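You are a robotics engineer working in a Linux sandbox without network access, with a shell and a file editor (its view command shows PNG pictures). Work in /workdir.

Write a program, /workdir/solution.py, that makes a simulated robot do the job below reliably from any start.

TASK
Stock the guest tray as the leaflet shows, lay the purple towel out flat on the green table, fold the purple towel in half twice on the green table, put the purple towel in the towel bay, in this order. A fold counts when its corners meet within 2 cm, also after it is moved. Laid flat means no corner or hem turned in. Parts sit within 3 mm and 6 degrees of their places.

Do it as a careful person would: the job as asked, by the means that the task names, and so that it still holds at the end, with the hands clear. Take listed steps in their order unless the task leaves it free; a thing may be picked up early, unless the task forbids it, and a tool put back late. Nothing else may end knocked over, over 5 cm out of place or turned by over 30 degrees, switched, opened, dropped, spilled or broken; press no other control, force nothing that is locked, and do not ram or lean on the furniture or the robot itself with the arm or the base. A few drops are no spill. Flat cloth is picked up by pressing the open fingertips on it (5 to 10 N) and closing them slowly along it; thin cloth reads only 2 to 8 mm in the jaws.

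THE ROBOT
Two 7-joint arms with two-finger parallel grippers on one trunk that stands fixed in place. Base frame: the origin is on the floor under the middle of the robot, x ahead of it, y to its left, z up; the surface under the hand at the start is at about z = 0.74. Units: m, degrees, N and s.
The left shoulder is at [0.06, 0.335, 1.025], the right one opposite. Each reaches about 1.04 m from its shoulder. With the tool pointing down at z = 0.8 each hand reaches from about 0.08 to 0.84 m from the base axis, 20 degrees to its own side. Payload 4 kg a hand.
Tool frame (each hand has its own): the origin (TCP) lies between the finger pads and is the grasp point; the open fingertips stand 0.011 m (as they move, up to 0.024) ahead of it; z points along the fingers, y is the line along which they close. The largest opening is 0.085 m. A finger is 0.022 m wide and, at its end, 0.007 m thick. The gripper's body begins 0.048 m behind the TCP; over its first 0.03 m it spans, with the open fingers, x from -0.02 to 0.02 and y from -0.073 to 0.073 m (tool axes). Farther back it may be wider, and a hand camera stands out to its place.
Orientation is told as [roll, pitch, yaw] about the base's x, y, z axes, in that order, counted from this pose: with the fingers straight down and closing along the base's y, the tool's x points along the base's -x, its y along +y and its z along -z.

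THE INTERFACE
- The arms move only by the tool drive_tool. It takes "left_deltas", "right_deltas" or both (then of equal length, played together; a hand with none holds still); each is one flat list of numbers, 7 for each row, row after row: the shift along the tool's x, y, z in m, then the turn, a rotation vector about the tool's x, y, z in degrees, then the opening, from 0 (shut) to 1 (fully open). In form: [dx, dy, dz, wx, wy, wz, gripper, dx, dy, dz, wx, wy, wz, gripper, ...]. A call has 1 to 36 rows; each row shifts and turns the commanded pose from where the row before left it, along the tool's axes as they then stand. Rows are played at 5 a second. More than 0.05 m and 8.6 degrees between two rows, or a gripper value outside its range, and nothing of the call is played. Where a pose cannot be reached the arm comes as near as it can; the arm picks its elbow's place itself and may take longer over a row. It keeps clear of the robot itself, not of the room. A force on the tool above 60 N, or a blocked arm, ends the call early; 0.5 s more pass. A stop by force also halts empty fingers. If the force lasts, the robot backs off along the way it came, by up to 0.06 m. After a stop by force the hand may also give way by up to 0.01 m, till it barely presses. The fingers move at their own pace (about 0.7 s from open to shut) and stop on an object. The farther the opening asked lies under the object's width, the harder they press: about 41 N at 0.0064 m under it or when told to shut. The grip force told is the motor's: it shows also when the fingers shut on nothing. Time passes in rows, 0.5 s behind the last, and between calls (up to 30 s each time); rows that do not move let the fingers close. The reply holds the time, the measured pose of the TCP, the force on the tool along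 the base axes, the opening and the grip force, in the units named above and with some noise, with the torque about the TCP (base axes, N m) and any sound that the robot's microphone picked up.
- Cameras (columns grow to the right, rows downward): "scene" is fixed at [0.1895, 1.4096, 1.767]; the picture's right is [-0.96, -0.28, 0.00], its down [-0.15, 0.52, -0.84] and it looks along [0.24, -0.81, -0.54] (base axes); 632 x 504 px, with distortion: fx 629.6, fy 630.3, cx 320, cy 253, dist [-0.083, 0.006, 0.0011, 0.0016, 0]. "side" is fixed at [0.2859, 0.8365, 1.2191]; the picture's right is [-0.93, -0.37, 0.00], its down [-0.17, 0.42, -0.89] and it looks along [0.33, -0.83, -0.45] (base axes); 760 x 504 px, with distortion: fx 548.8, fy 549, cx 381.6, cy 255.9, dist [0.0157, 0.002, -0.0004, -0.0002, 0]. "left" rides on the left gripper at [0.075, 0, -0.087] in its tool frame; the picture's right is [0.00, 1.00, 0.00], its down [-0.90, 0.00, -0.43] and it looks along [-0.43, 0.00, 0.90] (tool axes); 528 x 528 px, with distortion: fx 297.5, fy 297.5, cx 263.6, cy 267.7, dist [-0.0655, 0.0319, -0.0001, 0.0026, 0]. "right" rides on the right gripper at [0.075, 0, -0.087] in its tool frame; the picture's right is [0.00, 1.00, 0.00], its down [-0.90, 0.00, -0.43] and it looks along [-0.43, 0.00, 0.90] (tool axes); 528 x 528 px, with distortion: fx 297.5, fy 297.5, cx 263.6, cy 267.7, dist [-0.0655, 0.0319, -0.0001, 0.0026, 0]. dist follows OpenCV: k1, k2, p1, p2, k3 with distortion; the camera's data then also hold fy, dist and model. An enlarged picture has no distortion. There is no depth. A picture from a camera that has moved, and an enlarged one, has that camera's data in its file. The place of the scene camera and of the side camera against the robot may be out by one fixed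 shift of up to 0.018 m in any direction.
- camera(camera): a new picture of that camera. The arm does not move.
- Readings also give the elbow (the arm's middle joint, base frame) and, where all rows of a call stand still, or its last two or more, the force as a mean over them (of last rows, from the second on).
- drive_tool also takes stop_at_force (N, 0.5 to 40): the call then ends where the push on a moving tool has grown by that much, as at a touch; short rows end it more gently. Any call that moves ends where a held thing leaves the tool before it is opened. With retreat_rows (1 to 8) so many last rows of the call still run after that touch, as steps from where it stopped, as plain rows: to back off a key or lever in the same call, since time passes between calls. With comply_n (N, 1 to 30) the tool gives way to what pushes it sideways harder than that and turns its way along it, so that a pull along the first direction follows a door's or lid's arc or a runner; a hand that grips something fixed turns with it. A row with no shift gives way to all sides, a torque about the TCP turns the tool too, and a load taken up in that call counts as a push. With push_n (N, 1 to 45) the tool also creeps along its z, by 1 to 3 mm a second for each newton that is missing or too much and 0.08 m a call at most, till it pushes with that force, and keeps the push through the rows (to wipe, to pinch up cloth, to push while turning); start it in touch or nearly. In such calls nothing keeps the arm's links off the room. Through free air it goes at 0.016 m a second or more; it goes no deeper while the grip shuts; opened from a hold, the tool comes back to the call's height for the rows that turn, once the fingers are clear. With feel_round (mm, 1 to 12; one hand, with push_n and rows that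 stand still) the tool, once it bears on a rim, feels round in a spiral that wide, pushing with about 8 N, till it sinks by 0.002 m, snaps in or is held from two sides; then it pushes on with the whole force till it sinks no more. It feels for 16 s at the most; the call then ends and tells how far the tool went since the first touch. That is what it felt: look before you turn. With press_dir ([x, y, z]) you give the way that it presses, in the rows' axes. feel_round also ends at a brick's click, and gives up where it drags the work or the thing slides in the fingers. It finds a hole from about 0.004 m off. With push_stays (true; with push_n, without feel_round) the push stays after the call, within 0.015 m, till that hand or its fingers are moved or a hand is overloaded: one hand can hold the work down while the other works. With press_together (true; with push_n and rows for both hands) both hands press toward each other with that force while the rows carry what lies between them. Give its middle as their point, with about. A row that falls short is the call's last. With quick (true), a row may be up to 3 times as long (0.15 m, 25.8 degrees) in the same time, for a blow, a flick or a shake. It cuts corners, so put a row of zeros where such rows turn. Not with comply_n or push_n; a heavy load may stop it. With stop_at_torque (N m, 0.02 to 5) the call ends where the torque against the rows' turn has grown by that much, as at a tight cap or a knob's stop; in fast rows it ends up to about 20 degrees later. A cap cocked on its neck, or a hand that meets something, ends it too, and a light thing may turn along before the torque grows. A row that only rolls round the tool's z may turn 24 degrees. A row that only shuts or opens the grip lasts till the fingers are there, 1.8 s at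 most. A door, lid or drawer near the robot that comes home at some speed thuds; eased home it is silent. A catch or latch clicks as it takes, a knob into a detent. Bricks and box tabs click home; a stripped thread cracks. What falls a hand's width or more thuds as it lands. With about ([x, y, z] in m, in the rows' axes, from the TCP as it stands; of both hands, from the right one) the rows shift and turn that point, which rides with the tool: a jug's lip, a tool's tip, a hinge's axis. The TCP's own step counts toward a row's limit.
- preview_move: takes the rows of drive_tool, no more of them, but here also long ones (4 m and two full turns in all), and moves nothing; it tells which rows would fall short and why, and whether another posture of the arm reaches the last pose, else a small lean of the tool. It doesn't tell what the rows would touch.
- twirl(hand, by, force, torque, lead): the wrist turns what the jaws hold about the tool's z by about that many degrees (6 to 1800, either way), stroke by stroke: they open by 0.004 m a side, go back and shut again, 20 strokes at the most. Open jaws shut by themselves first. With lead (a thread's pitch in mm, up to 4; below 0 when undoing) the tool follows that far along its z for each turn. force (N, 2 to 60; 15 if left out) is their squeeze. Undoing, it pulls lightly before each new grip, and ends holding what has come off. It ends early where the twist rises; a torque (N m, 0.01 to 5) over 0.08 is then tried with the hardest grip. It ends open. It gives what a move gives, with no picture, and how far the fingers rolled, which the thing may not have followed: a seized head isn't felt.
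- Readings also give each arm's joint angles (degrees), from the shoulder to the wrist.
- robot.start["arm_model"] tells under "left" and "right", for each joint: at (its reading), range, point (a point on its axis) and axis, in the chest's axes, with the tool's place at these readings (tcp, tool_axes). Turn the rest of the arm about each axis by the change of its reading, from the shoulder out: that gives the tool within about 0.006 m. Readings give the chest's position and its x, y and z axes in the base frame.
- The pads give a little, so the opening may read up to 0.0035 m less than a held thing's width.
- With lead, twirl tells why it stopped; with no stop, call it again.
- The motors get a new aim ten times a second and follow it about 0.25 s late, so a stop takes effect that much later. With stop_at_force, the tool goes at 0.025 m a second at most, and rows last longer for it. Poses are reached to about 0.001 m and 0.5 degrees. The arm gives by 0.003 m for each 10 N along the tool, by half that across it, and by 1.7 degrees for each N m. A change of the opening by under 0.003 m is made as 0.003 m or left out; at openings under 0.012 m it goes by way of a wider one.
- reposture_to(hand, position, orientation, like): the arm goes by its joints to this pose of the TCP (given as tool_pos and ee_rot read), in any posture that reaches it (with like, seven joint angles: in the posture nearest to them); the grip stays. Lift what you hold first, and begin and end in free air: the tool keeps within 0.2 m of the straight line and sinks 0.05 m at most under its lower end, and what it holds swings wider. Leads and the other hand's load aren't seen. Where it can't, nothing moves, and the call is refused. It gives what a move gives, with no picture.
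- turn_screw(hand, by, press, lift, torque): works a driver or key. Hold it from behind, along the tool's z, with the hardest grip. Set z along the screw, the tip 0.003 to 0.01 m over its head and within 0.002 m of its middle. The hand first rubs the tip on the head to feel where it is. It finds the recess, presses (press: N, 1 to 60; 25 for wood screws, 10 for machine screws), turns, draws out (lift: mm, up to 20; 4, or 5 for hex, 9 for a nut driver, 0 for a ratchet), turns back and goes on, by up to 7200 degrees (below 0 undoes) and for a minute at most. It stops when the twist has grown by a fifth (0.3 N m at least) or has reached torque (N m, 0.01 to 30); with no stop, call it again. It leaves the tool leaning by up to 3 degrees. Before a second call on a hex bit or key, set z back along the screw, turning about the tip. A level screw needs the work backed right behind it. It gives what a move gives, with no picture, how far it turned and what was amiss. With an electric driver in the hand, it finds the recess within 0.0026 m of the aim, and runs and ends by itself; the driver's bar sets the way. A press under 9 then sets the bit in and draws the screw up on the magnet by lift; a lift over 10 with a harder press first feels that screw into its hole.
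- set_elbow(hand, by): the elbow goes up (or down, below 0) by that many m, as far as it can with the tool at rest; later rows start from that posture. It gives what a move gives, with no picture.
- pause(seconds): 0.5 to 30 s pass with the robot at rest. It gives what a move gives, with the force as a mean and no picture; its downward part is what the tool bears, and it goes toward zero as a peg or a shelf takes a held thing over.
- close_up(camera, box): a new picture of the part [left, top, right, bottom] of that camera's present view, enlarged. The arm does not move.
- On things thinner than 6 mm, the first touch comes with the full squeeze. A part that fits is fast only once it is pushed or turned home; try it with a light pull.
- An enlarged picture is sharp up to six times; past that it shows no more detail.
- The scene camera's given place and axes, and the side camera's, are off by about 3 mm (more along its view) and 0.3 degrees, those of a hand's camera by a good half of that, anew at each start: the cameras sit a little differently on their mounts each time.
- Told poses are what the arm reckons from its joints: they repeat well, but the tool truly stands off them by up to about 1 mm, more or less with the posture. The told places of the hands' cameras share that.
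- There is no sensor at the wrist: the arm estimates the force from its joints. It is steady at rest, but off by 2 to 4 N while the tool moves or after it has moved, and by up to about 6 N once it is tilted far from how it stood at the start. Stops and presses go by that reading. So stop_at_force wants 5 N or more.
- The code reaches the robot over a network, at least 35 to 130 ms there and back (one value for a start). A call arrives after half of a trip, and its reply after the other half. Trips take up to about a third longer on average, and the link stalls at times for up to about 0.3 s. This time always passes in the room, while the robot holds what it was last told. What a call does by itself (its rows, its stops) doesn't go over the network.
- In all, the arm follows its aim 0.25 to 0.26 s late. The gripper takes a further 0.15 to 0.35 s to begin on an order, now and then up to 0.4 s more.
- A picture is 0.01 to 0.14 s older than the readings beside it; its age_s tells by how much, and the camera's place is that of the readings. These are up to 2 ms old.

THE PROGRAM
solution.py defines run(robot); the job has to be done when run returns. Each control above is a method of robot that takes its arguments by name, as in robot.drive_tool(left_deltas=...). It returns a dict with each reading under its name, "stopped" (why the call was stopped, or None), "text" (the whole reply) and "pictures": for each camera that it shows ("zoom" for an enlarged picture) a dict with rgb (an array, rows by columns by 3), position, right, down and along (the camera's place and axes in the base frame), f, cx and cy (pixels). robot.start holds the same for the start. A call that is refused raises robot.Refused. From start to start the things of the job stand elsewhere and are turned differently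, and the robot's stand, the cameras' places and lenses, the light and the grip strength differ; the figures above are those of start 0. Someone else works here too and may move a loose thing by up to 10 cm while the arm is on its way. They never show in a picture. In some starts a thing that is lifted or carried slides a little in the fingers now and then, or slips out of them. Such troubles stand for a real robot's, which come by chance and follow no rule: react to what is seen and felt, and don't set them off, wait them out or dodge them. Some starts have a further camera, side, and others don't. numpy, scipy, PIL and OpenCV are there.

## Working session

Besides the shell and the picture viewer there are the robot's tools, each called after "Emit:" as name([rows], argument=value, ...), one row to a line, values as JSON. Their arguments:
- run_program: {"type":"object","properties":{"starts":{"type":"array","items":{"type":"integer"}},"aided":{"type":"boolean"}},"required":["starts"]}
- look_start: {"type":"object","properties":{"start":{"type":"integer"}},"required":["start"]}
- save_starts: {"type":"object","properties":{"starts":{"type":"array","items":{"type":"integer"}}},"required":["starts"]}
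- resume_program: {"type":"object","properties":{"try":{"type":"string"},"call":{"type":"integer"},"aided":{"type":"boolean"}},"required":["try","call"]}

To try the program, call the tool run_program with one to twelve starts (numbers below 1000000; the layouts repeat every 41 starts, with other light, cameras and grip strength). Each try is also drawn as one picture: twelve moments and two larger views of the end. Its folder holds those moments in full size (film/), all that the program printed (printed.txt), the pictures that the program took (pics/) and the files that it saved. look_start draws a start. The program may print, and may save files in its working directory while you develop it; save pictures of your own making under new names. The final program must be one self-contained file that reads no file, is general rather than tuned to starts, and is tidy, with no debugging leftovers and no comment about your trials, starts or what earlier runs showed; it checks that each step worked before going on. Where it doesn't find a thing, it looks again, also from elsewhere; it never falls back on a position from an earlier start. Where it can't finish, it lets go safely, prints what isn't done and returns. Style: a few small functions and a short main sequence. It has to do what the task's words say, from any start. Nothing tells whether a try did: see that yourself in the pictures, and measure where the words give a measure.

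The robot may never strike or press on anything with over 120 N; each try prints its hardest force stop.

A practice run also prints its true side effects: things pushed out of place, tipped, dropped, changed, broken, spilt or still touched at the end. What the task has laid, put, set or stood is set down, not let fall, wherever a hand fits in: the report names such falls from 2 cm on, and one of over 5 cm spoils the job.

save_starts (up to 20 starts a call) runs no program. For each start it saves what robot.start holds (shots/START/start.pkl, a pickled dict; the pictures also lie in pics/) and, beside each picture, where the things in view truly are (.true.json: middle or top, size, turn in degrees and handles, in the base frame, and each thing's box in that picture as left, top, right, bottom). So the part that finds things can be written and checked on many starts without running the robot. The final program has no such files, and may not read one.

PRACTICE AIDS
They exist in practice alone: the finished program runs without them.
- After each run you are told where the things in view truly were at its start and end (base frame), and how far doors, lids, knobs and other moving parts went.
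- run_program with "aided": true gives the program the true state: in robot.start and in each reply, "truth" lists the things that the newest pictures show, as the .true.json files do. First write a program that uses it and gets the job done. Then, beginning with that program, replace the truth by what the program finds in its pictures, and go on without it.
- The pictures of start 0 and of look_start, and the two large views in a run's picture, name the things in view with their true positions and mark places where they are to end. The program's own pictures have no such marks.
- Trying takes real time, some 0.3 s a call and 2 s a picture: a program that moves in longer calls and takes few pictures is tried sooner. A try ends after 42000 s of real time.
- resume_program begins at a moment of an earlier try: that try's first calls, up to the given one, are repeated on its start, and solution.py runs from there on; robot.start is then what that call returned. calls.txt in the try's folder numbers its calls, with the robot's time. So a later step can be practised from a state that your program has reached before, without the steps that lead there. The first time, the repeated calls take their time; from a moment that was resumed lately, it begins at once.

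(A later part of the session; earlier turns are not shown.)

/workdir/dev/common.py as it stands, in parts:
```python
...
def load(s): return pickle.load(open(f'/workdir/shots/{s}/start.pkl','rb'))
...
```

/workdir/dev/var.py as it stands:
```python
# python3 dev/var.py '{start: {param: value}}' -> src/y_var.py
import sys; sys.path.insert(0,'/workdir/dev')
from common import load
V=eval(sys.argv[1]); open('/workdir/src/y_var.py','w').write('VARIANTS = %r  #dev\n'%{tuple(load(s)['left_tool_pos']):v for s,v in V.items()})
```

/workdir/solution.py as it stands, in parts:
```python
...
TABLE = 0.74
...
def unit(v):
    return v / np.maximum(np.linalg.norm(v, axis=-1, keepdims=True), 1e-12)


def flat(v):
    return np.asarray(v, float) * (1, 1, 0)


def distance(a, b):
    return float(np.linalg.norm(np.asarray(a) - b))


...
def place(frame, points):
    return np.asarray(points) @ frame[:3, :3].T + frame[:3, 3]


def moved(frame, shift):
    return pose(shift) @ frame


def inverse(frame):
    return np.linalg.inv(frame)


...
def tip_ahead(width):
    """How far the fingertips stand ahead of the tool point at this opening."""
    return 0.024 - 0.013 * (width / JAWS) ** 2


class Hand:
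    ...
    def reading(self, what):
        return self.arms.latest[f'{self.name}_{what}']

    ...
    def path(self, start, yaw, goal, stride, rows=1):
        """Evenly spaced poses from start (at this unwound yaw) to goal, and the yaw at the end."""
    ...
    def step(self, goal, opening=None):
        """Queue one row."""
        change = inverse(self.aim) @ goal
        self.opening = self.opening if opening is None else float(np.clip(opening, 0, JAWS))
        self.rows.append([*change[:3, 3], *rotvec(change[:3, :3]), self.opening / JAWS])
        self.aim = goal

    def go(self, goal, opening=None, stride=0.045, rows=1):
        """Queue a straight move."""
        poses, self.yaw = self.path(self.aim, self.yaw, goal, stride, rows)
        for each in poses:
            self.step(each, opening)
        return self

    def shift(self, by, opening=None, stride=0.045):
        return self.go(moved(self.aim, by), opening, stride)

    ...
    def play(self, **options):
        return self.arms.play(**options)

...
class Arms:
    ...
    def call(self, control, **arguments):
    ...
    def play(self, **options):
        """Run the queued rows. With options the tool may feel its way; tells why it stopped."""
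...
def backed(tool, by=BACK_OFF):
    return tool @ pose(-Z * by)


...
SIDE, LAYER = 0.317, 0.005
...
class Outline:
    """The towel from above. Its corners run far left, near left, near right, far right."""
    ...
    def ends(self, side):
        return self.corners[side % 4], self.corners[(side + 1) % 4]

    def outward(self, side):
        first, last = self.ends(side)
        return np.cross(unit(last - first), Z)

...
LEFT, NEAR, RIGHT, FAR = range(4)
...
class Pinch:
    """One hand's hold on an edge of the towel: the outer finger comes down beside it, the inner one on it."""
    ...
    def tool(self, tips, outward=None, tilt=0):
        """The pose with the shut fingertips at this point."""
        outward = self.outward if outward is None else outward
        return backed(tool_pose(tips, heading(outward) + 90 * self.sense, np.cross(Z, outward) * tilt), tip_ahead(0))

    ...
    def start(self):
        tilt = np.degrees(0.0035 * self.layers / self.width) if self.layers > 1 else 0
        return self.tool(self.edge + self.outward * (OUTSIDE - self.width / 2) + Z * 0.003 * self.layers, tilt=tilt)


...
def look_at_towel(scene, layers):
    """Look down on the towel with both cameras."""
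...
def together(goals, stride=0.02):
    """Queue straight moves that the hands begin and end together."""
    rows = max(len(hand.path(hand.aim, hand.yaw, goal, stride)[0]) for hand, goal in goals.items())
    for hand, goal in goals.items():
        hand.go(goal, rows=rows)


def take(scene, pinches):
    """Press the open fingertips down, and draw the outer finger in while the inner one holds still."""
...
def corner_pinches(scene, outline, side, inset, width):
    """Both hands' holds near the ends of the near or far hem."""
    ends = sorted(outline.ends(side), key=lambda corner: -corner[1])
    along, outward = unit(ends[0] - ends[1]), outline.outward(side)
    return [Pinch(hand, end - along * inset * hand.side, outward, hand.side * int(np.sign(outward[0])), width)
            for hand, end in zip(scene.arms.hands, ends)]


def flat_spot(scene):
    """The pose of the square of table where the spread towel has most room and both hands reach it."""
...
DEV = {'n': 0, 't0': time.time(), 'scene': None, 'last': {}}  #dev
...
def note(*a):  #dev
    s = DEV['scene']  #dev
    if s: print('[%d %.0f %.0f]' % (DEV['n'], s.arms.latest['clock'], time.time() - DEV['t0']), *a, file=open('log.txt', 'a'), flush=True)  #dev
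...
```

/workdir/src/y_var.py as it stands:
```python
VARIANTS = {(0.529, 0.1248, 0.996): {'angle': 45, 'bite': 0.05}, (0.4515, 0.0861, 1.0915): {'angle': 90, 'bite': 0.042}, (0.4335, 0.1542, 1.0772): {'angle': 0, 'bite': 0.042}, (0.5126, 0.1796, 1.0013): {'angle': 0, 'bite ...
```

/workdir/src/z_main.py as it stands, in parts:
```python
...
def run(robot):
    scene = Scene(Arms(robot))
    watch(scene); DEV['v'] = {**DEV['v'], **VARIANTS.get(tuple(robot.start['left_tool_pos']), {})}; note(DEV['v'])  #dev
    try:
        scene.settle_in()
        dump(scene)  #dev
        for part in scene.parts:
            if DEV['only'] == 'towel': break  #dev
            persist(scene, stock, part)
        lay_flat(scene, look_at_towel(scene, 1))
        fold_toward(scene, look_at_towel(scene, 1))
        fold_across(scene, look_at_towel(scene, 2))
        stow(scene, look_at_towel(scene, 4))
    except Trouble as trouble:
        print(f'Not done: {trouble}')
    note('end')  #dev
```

View /workdir/view/a.png

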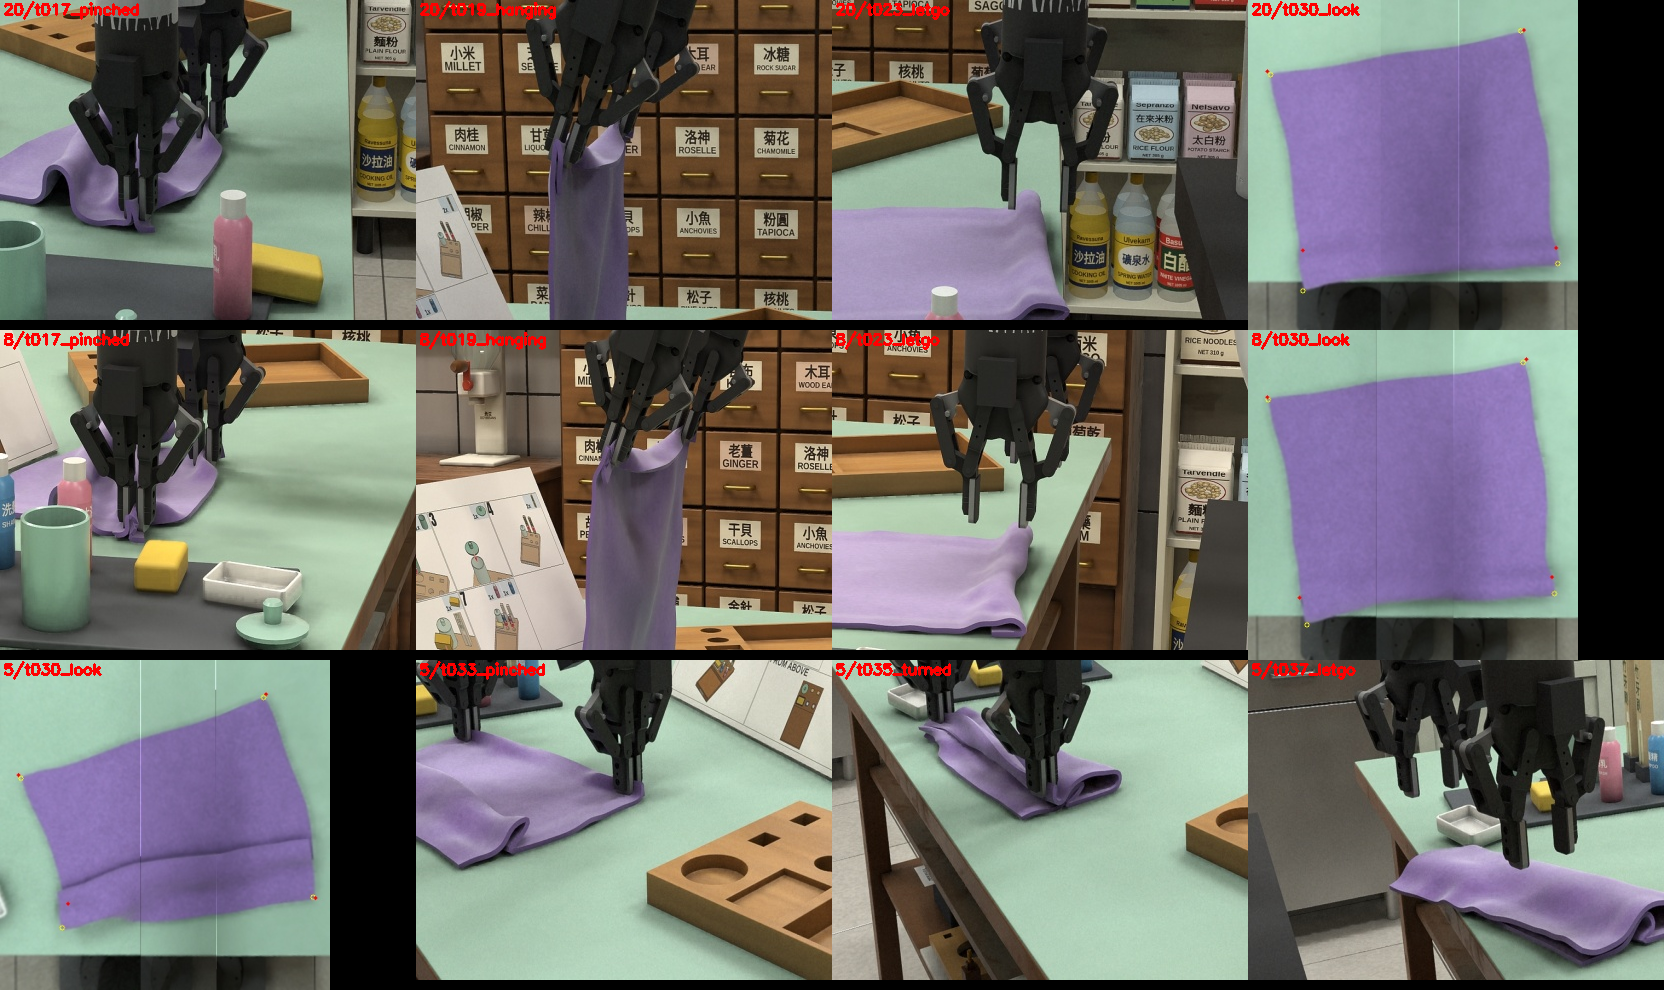

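```bash
cd /workdir && cat build.sh && cat src/f_planning.py && cat src/e_scene.py
```

```text
#!/bin/bash
# dev build: all sources; "./build.sh final" strips the dev lines
cd /workdir
if [ "$1" = final ]; then cat src/*.py | grep -v '#dev$' > solution.py; else cat src/*.py > solution.py; fi
python3 -c "import solution" && wc -l solution.py

# ---------------------------------------------------------------- planning

BACK_OFF = 0.065
LEANS = (0, 15, -15, 30, -30, 45, -45, 60, -60)


@lru_cache(maxsize=None)
def hand_points(millimetres):
    """Points all over the gripper's surface at this opening."""
    points = []
    for low, high in hand_blocks(millimetres / 1000):
        spacing = 0.007 if high[2] > -0.02 else 0.014
        grid = np.array(list(itertools.product(*(np.linspace(a, b, 2 + int((b - a) / spacing)) for a, b in zip(low, high)))))
        points.append(grid[(np.isclose(grid, low) | np.isclose(grid, high)).any(1)])
    return np.vstack(points)


def backed(tool, by=BACK_OFF):
    return tool @ pose(-Z * by)


def at_least(tool, height):
    return moved(tool, Z * max(0, height - tool[2, 3]))


class Obstacles:
    """Everything known to be in a hand's way, as boxes and upright cylinders."""

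    def __init__(self, scene, but=None, towel=False):
        self.blocks = [(pose((0, 0, -0.5)), np.array([0.17, 0.6, 0.4]), 0)]  # the robot's own stand
        for thing in [scene.tray, scene.board, scene.leaflet, *scene.holders, *scene.parts]:
            if thing.frame is not None and thing is not but:
                for block in thing.shape.blocks or thing.shape.solids:
                    half = np.ptp(block, axis=0) / 2
                    self.add(thing.frame @ pose(block.min(0) + half), half, 0 if thing.shape.symmetry else half[0])
        if towel and scene.towel.any():
            middle, size, yaw = cv2.minAreaRect(np.float32(GRID[scene.towel][:, :2]))
            self.add(pose((*middle, TABLE), turn(Z, yaw)), np.array([size[0] / 2, size[1] / 2, 0.04]), 0.02)

    def add(self, frame, half, corner):
        self.blocks.append((inverse(frame), half, corner))

    def gaps(self, points):
        """How near the points come to the table and to each block."""
        middle = (points.min(0) + points.max(0)) / 2
        radius = distance(points.max(0), middle)
        gaps = [points[:, 2].min() - TABLE]
        for into, half, corner in self.blocks:
            if np.linalg.norm(np.maximum(abs(place(into, middle)) - half, 0)) < radius + 0.03:
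                x, y, z = (abs(place(into, points)) - half + (corner, corner, 0)).T
                side = np.hypot(np.maximum(x, 0), np.maximum(y, 0)) - corner
                gaps.append(np.hypot(np.maximum(side, 0), np.maximum(z, 0)).min())
        return np.array(gaps)


def cell_of(point):
    return tuple(np.clip(np.round((point - GRID[0, 0])[:2] / CELL).astype(int), 0, np.array(GRID.shape[:2]) - 1))


def travel(scene, hand, goal, opening=None):
    """Queue a move to a pose, no higher than it takes to pass over everything."""
    obstacles = Obstacles(scene, but=hand.load, towel=True)
    points = hand_points(round(1000 * max(hand.opening, opening or 0)))
    if hand.load:
        points = np.vstack([points, place(hand.held, hand.load.shape.points[::3])])
    for height in np.arange(min(hand.aim[2, 3], goal[2, 3]), 1.16, 0.015):
        up, over = at_least(hand.aim, height), at_least(goal, height)
        way = [up] + hand.path(up, hand.yaw, over, 0.025)[0]
        if all(0.255 < hand.posture(tool)[1] and obstacles.gaps(place(tool, points)).min() > 0.018 for tool in way):
            break
    for corner in (up, over, goal):
        if not np.allclose(corner, hand.aim, atol=1e-5):
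            hand.go(within_reach(hand, corner), opening).step(hand.aim)
    return hand


def within_reach(hand, tool):
    """The pose, drawn in toward the shoulder if the arm is too short for it."""
    while hand.posture(tool)[1] > 0.73:
        tool = moved(tool, 0.003 * unit(flat(hand.shoulder - backed(tool, WRIST_TO_TOOL)[:3, 3])))
    return tool


@dataclass
class Plan:
    """A way to move a part: the tool's pose in the part's frame, and the part's pose at the end."""
    cost: float
    hand: Hand
    grip: np.ndarray
    width: float
    goal: np.ndarray


def grips(part, lean):
    """(tool pose in the part's frame, width) for each direction in which the jaws can close on it."""
    for angle in range(0, 360, 90 if part.shape.symmetry else 15):
        width = part.width / 1000 if part.width else part.shape.size[1 - angle // 90 % 2]
        tips = Z * (part.pinch + 8 * abs(np.sin(np.radians(lean)))) / 1000
        yield backed(pose(tips, turn(Z, angle) @ turn(Y, lean) @ DOWN), tip_ahead(width)), width


class Planner:
    """Chooses how to take hold of one part, so that the hand is clear both there and at the goal."""

    def __init__(self, scene, part):
        self.scene, self.part, self.costs = scene, part, {}
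        self.obstacles = Obstacles(scene, but=part)

    def cost(self, hand, tool, width, room):
        key = hand, width, room, (np.round(tool, 3) + 0.0).tobytes()
        if key not in self.costs:
            self.costs[key] = np.inf
            if hand.reaches(tool) and hand.reaches(backed(tool)):
                opened = hand_points(round(1000 * min(width + room, JAWS)))
                points = [place(backed(tool, by), opened) for by in (0, 0.03, BACK_OFF)]
                gaps = self.obstacles.gaps(np.vstack(points + [place(tool, hand_points(round(1000 * width)))]))
                if gaps.min() > 0.0008:
                    _, span, _, _, winding = hand.posture(tool)
                    self.costs[key] = (2 * np.square(np.maximum(1 - gaps / 0.015, 0)).sum()
                                       + max(abs(winding) - 160, 0) / 40 + max(span - 0.69, 0) * 10)
        return self.costs[key]

    def plans(self, hand, start, goals, facing=None):
        """The possible plans, best first. The hand's camera should end on the side of `facing`."""
        found = []
        for lean in LEANS:
            if found and min(plan.cost for plan in found) < abs(lean) / 15 + 1.5:
                break
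            for grip, width in grips(self.part, lean):
                pick = start @ grip
                cost = self.cost(hand, pick, width, PICK_ROOM) + abs(lean) / 20
                if np.isfinite(cost) and abs(pick[2, 1]) < 0.4:
                    yaw = hand.unwound(pick)
                    cost += abs(yaw - hand.yaw) / 500 + 2 * abs(pick[2, 1]) + max(angle_between(pick[:3, 2], -Z) - 45, 0) / 20
                    for goal in goals:
                        put = goal @ grip
                        total = cost + self.cost(hand, put, width, PUT_ROOM)
                        if np.isfinite(total):
                            total += abs(hand.unwound(put) - yaw) / 400
                            total += 0 if facing is None else angle_between(flat(put[:3, 0]), flat(facing - goal[:3, 3])) / 90
                            found.append(Plan(total, hand, grip, width, goal))
        return sorted(found, key=lambda plan: plan.cost)

    def to_seat(self, start):
        """The best plan for the right hand to take the part from this pose to its seat, if any."""
        seat = self.scene.seat(self.part)
        goals = [seat @ pose(rotation=turn(Z, spin)) for spin in range(0, 360, self.part.shape.symmetry or 15)]
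        return next(iter(self.plans(self.scene.arms.right, start, goals, self.scene.tray.middle)), None)

    def to_relay(self):
        """The best plan to stand the part where the right hand can take it on from, if any."""
        for spot in relay_spots(self.scene, self.part):
            goals = [pose(spot, turn(Z, yaw)) for yaw in range(0, 360, 15)]
            for hand in self.scene.arms.hands:
                plans = self.plans(hand, self.part.frame, goals)
                distinct = list({id(plan.goal): plan for plan in plans[::-1]}.values())
                distinct = sorted(distinct, key=lambda plan: plan.cost)[:12 if self.part.shape.symmetry else 1]
                pairs = [(plan, self.to_seat(plan.goal)) for plan in distinct]
                if any(onward for _, onward in pairs):
                    return min(pairs, key=lambda pair: pair[0].cost + (pair[1].cost if pair[1] else np.inf))[0]
        return None

    def to_turn_over(self):
        """A plan that lays an awkward part down on its side, turned so that it can be stood up."""
        for spot in relay_spots(self.scene, self.part):
            goals = [resting(self.part.shape, turn(Z, yaw) @ tip, spot, TABLE) for yaw in range(0, 360, 30) for tip in TIPPED[:2]]
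            upright = [pose(spot, turn(Z, yaw)) for yaw in range(0, 360, 30)]
            goals = [goal for goal in goals if any(self.plans(hand, goal, upright) for hand in self.scene.arms.hands)]
            for hand in self.scene.arms.hands:
                for plan in self.plans(hand, self.part.frame, goals):
                    return plan
        return None


PICK_ROOM, PUT_ROOM = 0.016, 0.009


def relay_spots(scene, part):
    """Bare spots of the table that both hands reach, the roomiest first."""
    bare = scene.bare.copy()
    for other in scene.parts:
        if other.frame is not None:
            near = np.linalg.norm(flat(GRID - other.middle), axis=-1) < 0.04
            bare = bare | near & (scene.table > 0) & ~scene.towel if other is part and part.frame[2, 3] < TABLE + 0.003 else bare & ~near
    room = ndimage.distance_transform_edt(ndimage.binary_closing(bare, iterations=2)) * CELL
    worth = np.minimum(room, 0.07) + 0.2 * np.minimum(ndimage.distance_transform_edt(scene.table) * CELL, 0.12)
    worth -= 0.04 * abs(GRID[..., 1] - (scene.tray.middle[1] + 0.42)) + 0.1 * np.maximum(GRID[..., 0] - 0.5, 0)
    for hand in scene.arms.hands:
        away = np.linalg.norm(flat(GRID - hand.shoulder), axis=-1)
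        worth -= np.maximum(away - 0.66, 0) + np.maximum(0.33 - away, 0)
    worth[room < 0.035] = -1
    for _ in range(3):
        spot = GRID[np.unravel_index(worth.argmax(), worth.shape)]
        if worth.max() > -1:
            yield spot
        worth[np.linalg.norm(GRID - spot, axis=-1) < 0.06] = -1

# ---------------------------------------------------------------- the scene

@dataclass(eq=False)
class Thing:
    name: str
    shape: Shape
    frame: np.ndarray = None  # where it was last seen
    lost: bool = True

    @property
    def middle(self):
        return place(self.frame, self.shape.middle)

    def covers(self, points):
        """Whether points lie within its footprint."""
        return self.frame is not None and (abs(place(inverse(self.frame), points)) < self.shape.size / 2)[..., :2].all(-1)


@dataclass(eq=False)
class Part(Thing):
    seat: tuple = None  # where it belongs, in the tray's frame (mm)
    rim: float = TRAY_TOP  # the height at which it enters its seat (mm)
    pinch: float = 0  # how high above its foot the fingertips end (mm)
    width: float = None  # what the jaws close on, if it is round (mm)
    seated: bool = False

    @property
    def depth(self):
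        """How far it goes into its seat."""
        return (self.rim - self.seat[2]) / 1000


def parts_in_order():
    """The leaflet's steps."""
    return [Part('cup', CUP, seat=(*CUP_HOLE, 14), pinch=52, width=56),
            Part('lid', LID, seat=(*CUP_HOLE, 83), rim=89, pinch=15.5, width=15),
            *[Part('toothbrush box', BOX, seat=(*slot, 5), pinch=126) for slot in BOX_SLOTS],
            Part('soap dish', DISH, seat=(*DISH_RECESS, 21), pinch=9),
            Part('soap', SOAP, seat=(*DISH_RECESS, 24), rim=39, pinch=16),
            Part('shampoo', BLUE_BOTTLE, seat=(*BOTTLE_HOLES[0], 5), pinch=50, width=30),
            Part('body wash', PINK_BOTTLE, seat=(*BOTTLE_HOLES[1], 5), pinch=50, width=30)]


LOOKOUTS = [((0.41, 0.14), (0.41, -0.2)), ((0.61, 0.28), (0.63, -0.36)), ((0.45, 0.38), (0.48, -0.52))]
LEVEL = (20, 20, 1, 0.2, 0.2, 5)
LOOSE = (10, 10, 4, 8, 8, 15)
TIPPED = [turn(Y, 90), turn(X, 90), turn(X, 180)]


class Scene:
    """What the hand cameras have shown of the table and the things on it."""

    def __init__(self, arms):
        self.arms = arms
        self.tray, self.board, self.leaflet = Thing('tray', TRAY), Thing('board', BOARD), Thing('leaflet', LEAFLET)
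        self.parts = parts_in_order()
        self.holders = []
        self.mounts, self.balances = {}, {}
        self.table = self.bare = self.towel = None

    def shoot(self, hand):
        picture = self.arms.call('camera', camera=hand.name)['pictures'][hand.name]
        hand.resume()
        return picture, hand.aim, min(hand.reading('width'), JAWS)

    def look(self, hand):
        return View(*self.shoot(hand), self.mounts[hand], self.balances[hand])

    def lookout(self, hand, spot, height=1.1):
        """A pose from which the hand's camera looks out over the table."""
        point = np.array([*spot, height])
        return tool_pose(point, heading(point - hand.shoulder) + 30 * hand.side)

    def settle_in(self):
        """Take a known posture, calibrate both cameras and find everything."""
        shots = {hand: [] for hand in self.arms.hands}
        for hand, spot in zip(self.arms.hands, LOOKOUTS[0]):
            hand.reposture(self.lookout(hand, spot))
        for spots in LOOKOUTS[:3]:
            for hand, spot in zip(self.arms.hands, spots):
                hand.go(self.lookout(hand, spot), JAWS)
            self.arms.play()
            for hand in self.arms.hands:
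                shots[hand].append(self.shoot(hand))
        self.survey_from(shots)

    def survey_from(self, shots):
        for hand, taken in shots.items():
            self.mounts[hand] = camera_mount(taken)
            table = np.median([View(*shot, self.mounts[hand]).table_colour() for shot in taken], axis=0)
            self.balances[hand] = np.array([0.6, 0.75, 0.66]) / table
        self.survey([View(*shot, self.mounts[hand], self.balances[hand]) for hand in shots for shot in shots[hand]])
        boxes = [part for part in self.parts if part.shape is BOX and not part.lost]
        self.holders = [Thing('holder', HOLDER, box.frame) for box in boxes]

    def survey(self, views):
        self.map_table(views)
        for thing in (self.tray, self.board):
            self.update(thing, views)
        if self.leaflet.lost:
            self.find_leaflet(views)
        for part in self.parts:
            if part.seated:
                part.frame = pose(self.seat(part)[:3, 3], part.frame[:3, :3])
            else:
                self.update(part, views)

    def seat(self, part):
        return self.tray.frame @ pose(np.array(part.seat) / 1000)

    def map_table(self, views):
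        """Renew, where these views show it, the maps of the table top, its bare parts and the towel."""
        seen = np.any([view.sees(GRID) for view in views], axis=0)
        green = overhead(views, [view.coloured(TABLE_COLOUR) for view in views], GRID) > 0.3
        purple = overhead(views, [view.coloured(TOWEL_COLOUR) for view in views], GRID + 0.01 * Z) > 0.4
        if self.table is None:
            self.table = np.zeros(seen.shape, np.uint8)
            cv2.fillConvexPoly(self.table, cv2.convexHull(cv2.findNonZero(np.uint8(largest(green)))), 1)
            self.bare = self.towel = np.zeros_like(seen)
        self.bare = np.where(seen, green, self.bare) & (self.table > 0)
        self.towel = largest(np.where(seen, purple, self.towel) & (self.table > 0))

    def find_leaflet(self, views):
        """Its foot is the longest edge of a large white patch that faces the robot."""
        white = overhead(views, [view.coloured(LEAFLET.colour) for view in views], GRID) > 0.5
        patch = largest(ndimage.binary_closing(white & (self.table > 0) & (GRID[..., 0] > 0.55), iterations=2))
        if patch.sum() * CELL ** 2 > 0.01:
            corners = polygon(patch)
            sides = [(a, b) for a, b in zip(corners, np.roll(corners, -1, axis=0)) if abs(heading(b - a) + 90) < 40]
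            for a, b in sorted(sides, key=lambda side: distance(*side))[-1:]:
                guess = pose((a + b) / 2, turn(Z, heading(b - a))) @ pose(Y * LEAFLET.size[1] / 2)
                self.leaflet.frame, self.leaflet.lost = match(LEAFLET, [guess], views, 0.04, LEVEL)[1], False

    def others(self, part):
        """The middles of the parts that this one must not be taken for."""
        return [other.middle for other in self.parts
                if other is not part and not other.lost and {other.shape.size[0], part.shape.size[0]} != STACKED]

    def sightings(self, thing, views):
        """Matches for a thing: first where it was, then anywhere on the table in any attitude."""
        shape = thing.shape
        if not isinstance(thing, Part):
            if thing.frame is not None:
                yield match(shape, [thing.frame], views, 0.01, LEVEL)
            yield from search(shape, views, self.table, np.eye(3), TABLE, LEVEL, 3)
            return
        shun, zone = self.others(thing), ndimage.binary_dilation(self.table, iterations=6)
        if thing.frame is not None:
            yield match(shape, [thing.frame], views, 0.012, LOOSE, shun)
        yield from search(shape, views, zone, np.eye(3), TABLE + 0.005, LOOSE, 14 if shape is LID else 6, shun)
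        for tip in TIPPED:
            yield from ((0.9 * score, frame) for score, frame in search(shape, views, zone, tip, TABLE + 0.005, LOOSE, 3, shun))

    def update(self, thing, views):
        """Find a thing in these views. One that is out of their sight stays as it was known."""
        if thing.frame is not None and not thing.lost:
            points = place(thing.frame, thing.shape.points)
            if max(view.sees(points).mean() for view in views) < 0.7:
                return
        score, frame = best_of(self.sightings(thing, views))
        note('update', thing.name, round(score, 2), frame is not None and show(frame))  #dev
        thing.lost = score < LIKELY
        thing.frame = thing.frame if thing.lost else frame
        return score


def largest(mask):
    labels, count = ndimage.label(ndimage.binary_opening(mask))
    return labels == 1 + np.argmax(np.bincount(labels.ravel(), minlength=2)[1:])


def polygon(mask, tolerance=0.008):
    """The corners of the convex outline of a patch of the table's grid, counterclockwise."""
    hull = cv2.convexHull(np.float32(GRID[mask][:, :2]))
    return np.insert(np.float64(cv2.approxPolyDP(hull, tolerance, True)[:, 0]), 2, TABLE, axis=1)


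STACKED = {DISH.size[0], SOAP.size[0]}
```

```bash
cd /workdir && cat > build.sh <<'E'
#!/bin/bash
# dev build: all sources; "./build.sh final" strips the dev lines and files
cd /workdir
if [ "$1" = final ]; then cat $(ls src/*.py | grep -v '/y_') | grep -v '#dev$' > solution.py; else cat src/*.py > solution.py; fi
python3 -c "import solution" && wc -l solution.py
E
cat > src/y_exp.py <<'E'
def X_true(scene):
    r = scene.arms.call('camera', camera='scene')
    t = [t for t in r['truth'] if t['name'] == 'purple towel' and 'own_corners' in t][0]
    return np.array(t['own_corners']), t['lies_open'], t['top_z']
def X_outline(c):
    return Outline(flat(c) + TABLE * Z, 0)
def X_pic(scene, tag, point, size=0.06):
    p = scene.arms.robot.start['pictures']; cam = 'side' if 'side' in p else 'scene'; p = p[cam]
    c = np.array([p['right'], p['down'], p['along']]) @ (point - p['position'])
    u, v, h = p['f'] * c[0] / c[2] + p['cx'], p['f'] * c[1] / c[2] + p['cy'], max(p['f'] * size / c[2], 30); H, W = p['rgb'].shape[:2]
    with suppress(Trouble): cv2.imwrite('t%03d_%s.jpg' % (DEV['n'], tag), cv2.resize(scene.arms.call('close_up', camera=cam, box=[int(max(0, u - 1.3 * h)), int(max(0, v - h)), int(min(W, u + 1.3 * h)), int(min(H, v + h))])['pictures']['zoom']['rgb'][..., 2::-1], (312, 240), interpolation=cv2.INTER_AREA))
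def X_tips(hand): return place(hand.aim, tip_ahead(hand.opening) * Z)
def X_near(scene, hands):
    p = scene.arms.robot.start['pictures']; p = p['side' if 'side' in p else 'scene']
    return min((X_tips(h) for h in hands), key=lambda q: distance(q, p['position']))
def X_release(scene, hands, onward, v, tag):
    where = X_near(scene, hands)
    if v.get('pic'): X_pic(scene, tag + 'a', where)
    for hand in hands:
        for part in (1 / 4, 2 / 4, 3 / 4, 1):
            hand.step(moved(hand.aim, onward * v['keep'] * v['width'] / 8), v['width'] * part)
        hand.step(hand.aim)
    if v.get('pic'): scene.arms.play(); X_pic(scene, tag + 'b', where)
    for hand in hands:
        if v['exit'] == 'up': hand.shift(0.03 * Z, stride=0.01).shift(0.05 * Z, stride=0.025)
        if v['exit'] == 'arc': hand.shift(0.008 * Z, stride=0.01).shift(0.022 * Z + 0.025 * onward, stride=0.01).shift(0.05 * Z, stride=0.025)
        if v['exit'] == 'axis': hand.go(backed(hand.aim, 0.05), stride=0.01).shift(0.04 * Z, stride=0.025)
    scene.arms.play()
    if v.get('pic'): X_pic(scene, tag + 'c', where)
def mm(a): return np.int32(np.round(np.array(a) * 1000)).tolist()
def X_lay(scene, c, spot, v, tag):
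    o = X_outline(c); ends = sorted(o.ends(NEAR), key=lambda q: -q[1]); along, outward = unit(ends[0] - ends[1]), o.outward(NEAR)
    pinches = [Pinch(h, e - along * i * h.side, outward, -h.side, v['bite']) for h, e, i in zip(scene.arms.hands, ends, v['inset'])]
    take(scene, pinches); w = [p.hand.reading('width') for p in pinches]
    hanging = SIDE - pinches[0].flap; slack = v.get('slack', 0.003)
    def carry(ahead, height, stride=0.025):
        together({p.hand: p.tool(place(spot, (ahead, (SIDE / 2 - i - slack) * p.hand.side, height)), -spot[:3, 0], tilt=75 * max(height - 0.03, 0)) for p, i in zip(pinches, v['inset'])}, stride)
    together({p.hand: moved(p.hand.aim, 0.02 * Z) for p in pinches}, 0.01)
    if v['lift']:
        carry(place(inverse(spot), o.middle)[0], hanging + 0.035)
        carry(SIDE / 2 - 0.01, hanging + 0.035)
        for angle in np.radians(np.arange(1, 11) * 9):
            carry(SIDE / 2 - 0.01 - (hanging - 0.035) * (angle / np.pi + np.sin(angle) / 2), 0.03 + (hanging + 0.005) * (0.5 - angle / np.pi + np.cos(angle) / 2))
    else:
        carry(SIDE / 2 - hanging, 0.035, 0.012)
    carry(SIDE / 2 - hanging, v['h'], 0.012)
    scene.arms.play(); w2 = [p.hand.reading('width') for p in pinches]
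    X_release(scene, scene.arms.hands, -spot[:3, 0], v, tag)
    c, lies, top = X_true(scene)
    note('XLAY', tag, mm(np.array(w) * 10), mm(np.array(w2) * 10), 'err', mm(place(inverse(spot), c) - np.array([(1, 1, 0), (-1, 1, 0), (-1, -1, 0), (1, -1, 0)]) * SIDE / 2), lies, top)
    return c, lies
def X_fold(scene, c, v, tag, short=0.06):
    o = X_outline(c); pinches = corner_pinches(scene, o, FAR, v.get('inset', 0.016), v['bite']); onward = o.outward(NEAR); left = np.cross(Z, -onward)
    take(scene, pinches); w = [p.hand.reading('width') for p in pinches]
    goals = [o.corners[1] - onward * short, o.corners[2] - onward * short]
    flaps = [(p.edge - X_tips(p.hand)) @ p.outward for p in pinches]
    targets = [g - onward * f - left * p.hand.side * (v.get('inset', 0.016) + v.get('slack', 0)) for g, f, p in zip(goals, flaps, pinches)]
    starts = [X_tips(p.hand) for p in pinches]
    for angle in np.linspace(0, np.pi, 17)[1:]:
        rise = Z * (0.095 * np.sin(angle) + v['h'] * angle / np.pi)
        together({p.hand: p.tool(s + (t - s) * (1 - np.cos(angle)) / 2 + rise, tilt=v.get('lean', 0) * angle / np.pi) for p, s, t in zip(pinches, starts, targets)}, 0.04)
    scene.arms.play()
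    X_release(scene, scene.arms.hands, onward, v, tag)
    d, lies, top = X_true(scene); ax = np.array([onward, left, Z]).T
    note('XFOLD', tag, mm(np.array(w) * 10), 'flaps', mm(flaps), 'A', mm((d[0] - goals[0]) @ ax), 'D', mm((d[3] - goals[1]) @ ax), 'B C moved', mm(((d - c) @ ax)[1:3, :2]), top)
    return d, lies
X_FIRST = [dict(inset=(0.06, 0.028), bite=0.034, lift=0), dict(inset=(0.02, 0.02), bite=0.028, lift=0), dict(inset=(0.06, 0.028), bite=0.034, lift=1),
           dict(inset=(0.02, 0.02), bite=0.028, lift=1), dict(inset=(0.08, 0.08), bite=0.04, lift=0), dict(inset=(0.06, 0.06), bite=0.034, lift=0), dict(inset=(0.04, 0.04), bite=0.03, lift=0)]
X_LAYS = [dict(bite=0.032, h=0.02, keep=1, width=0.05, exit='up'), dict(bite=0.042, h=0.02, keep=1, width=0.06, exit='up'), dict(bite=0.032, h=0.008, keep=1, width=0.05, exit='up'),
          dict(bite=0.042, h=0.03, keep=0, width=0.04, exit='up'), dict(bite=0.036, h=0.014, keep=0, width=0.04, exit='up')]
X_FOLDS = [dict(bite=0.032, h=0.016, keep=1, width=0.05, exit='up'), dict(bite=0.042, h=0.016, keep=1, width=0.06, exit='up'), dict(bite=0.032, h=0.011, keep=1, width=0.05, exit='up'),
           dict(bite=0.032, h=0.02, keep=0, width=0.03, exit='arc'), dict(bite=0.042, h=0.02, keep=0, width=0.03, exit='arc'),
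           dict(bite=0.032, h=0.016, keep=0, width=0.024, exit='axis', lean=-30), dict(bite=0.042, h=0.016, keep=0, width=0.024, exit='axis', lean=-30)]
def experiment(scene, k):
    DEV['film'] = False
    look_at_towel(scene, 1); spot = flat_spot(scene); c, lies, _ = X_true(scene)
    c, lies = X_lay(scene, c, spot, {**X_LAYS[0], **X_FIRST[k], 'pic': 1}, 'first%d' % k)
    for i in range(4):
        if lies > 0.95:
            c, lies = X_fold(scene, c, {**X_FOLDS[(k + 2 * i) % 7], 'pic': i < 2}, 'F%d' % ((k + 2 * i) % 7))
        c, lies = X_lay(scene, c, spot, {**X_LAYS[(k + i) % 5], 'inset': (0.02, 0.02), 'lift': 1, 'pic': i < 1}, 'L%d' % ((k + i) % 5))
E
python3 - <<'E'
import re
s=open('/workdir/src/z_main.py').read()
s=s.replace("        for part in scene.parts:\n","        if 'exp' in DEV['v']: return experiment(scene, DEV['v']['exp'])  #dev\n        for part in scene.parts:\n")
open('/workdir/src/z_main.py','w').write(s)
E
python3 - <<'E'
import sys; sys.path.insert(0,'/workdir/dev')
from common import load
print([s for s in range(52) if 'side' in load(s)['pictures']])
E
```

```text
[0, 1, 2, 3, 4, 5, 6, 7, 8, 9, 10, 11, 12, 13, 14, 15, 16, 17, 18, 19, 20, 21, 22, 23, 24, 25, 26, 27, 28, 29, 30, 31, 32, 33, 34, 35, 36, 37, 38, 39, 40, 41, 42, 43, 44, 45, 46, 47, 48, 49, 50, 51]
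```

```bash
cd /workdir && python3 dev/var.py "{s: dict(exp=k) for k, s in enumerate([4,5,8,13,20,10,0])}" && ./build.sh
```

```text
1678 solution.py
```

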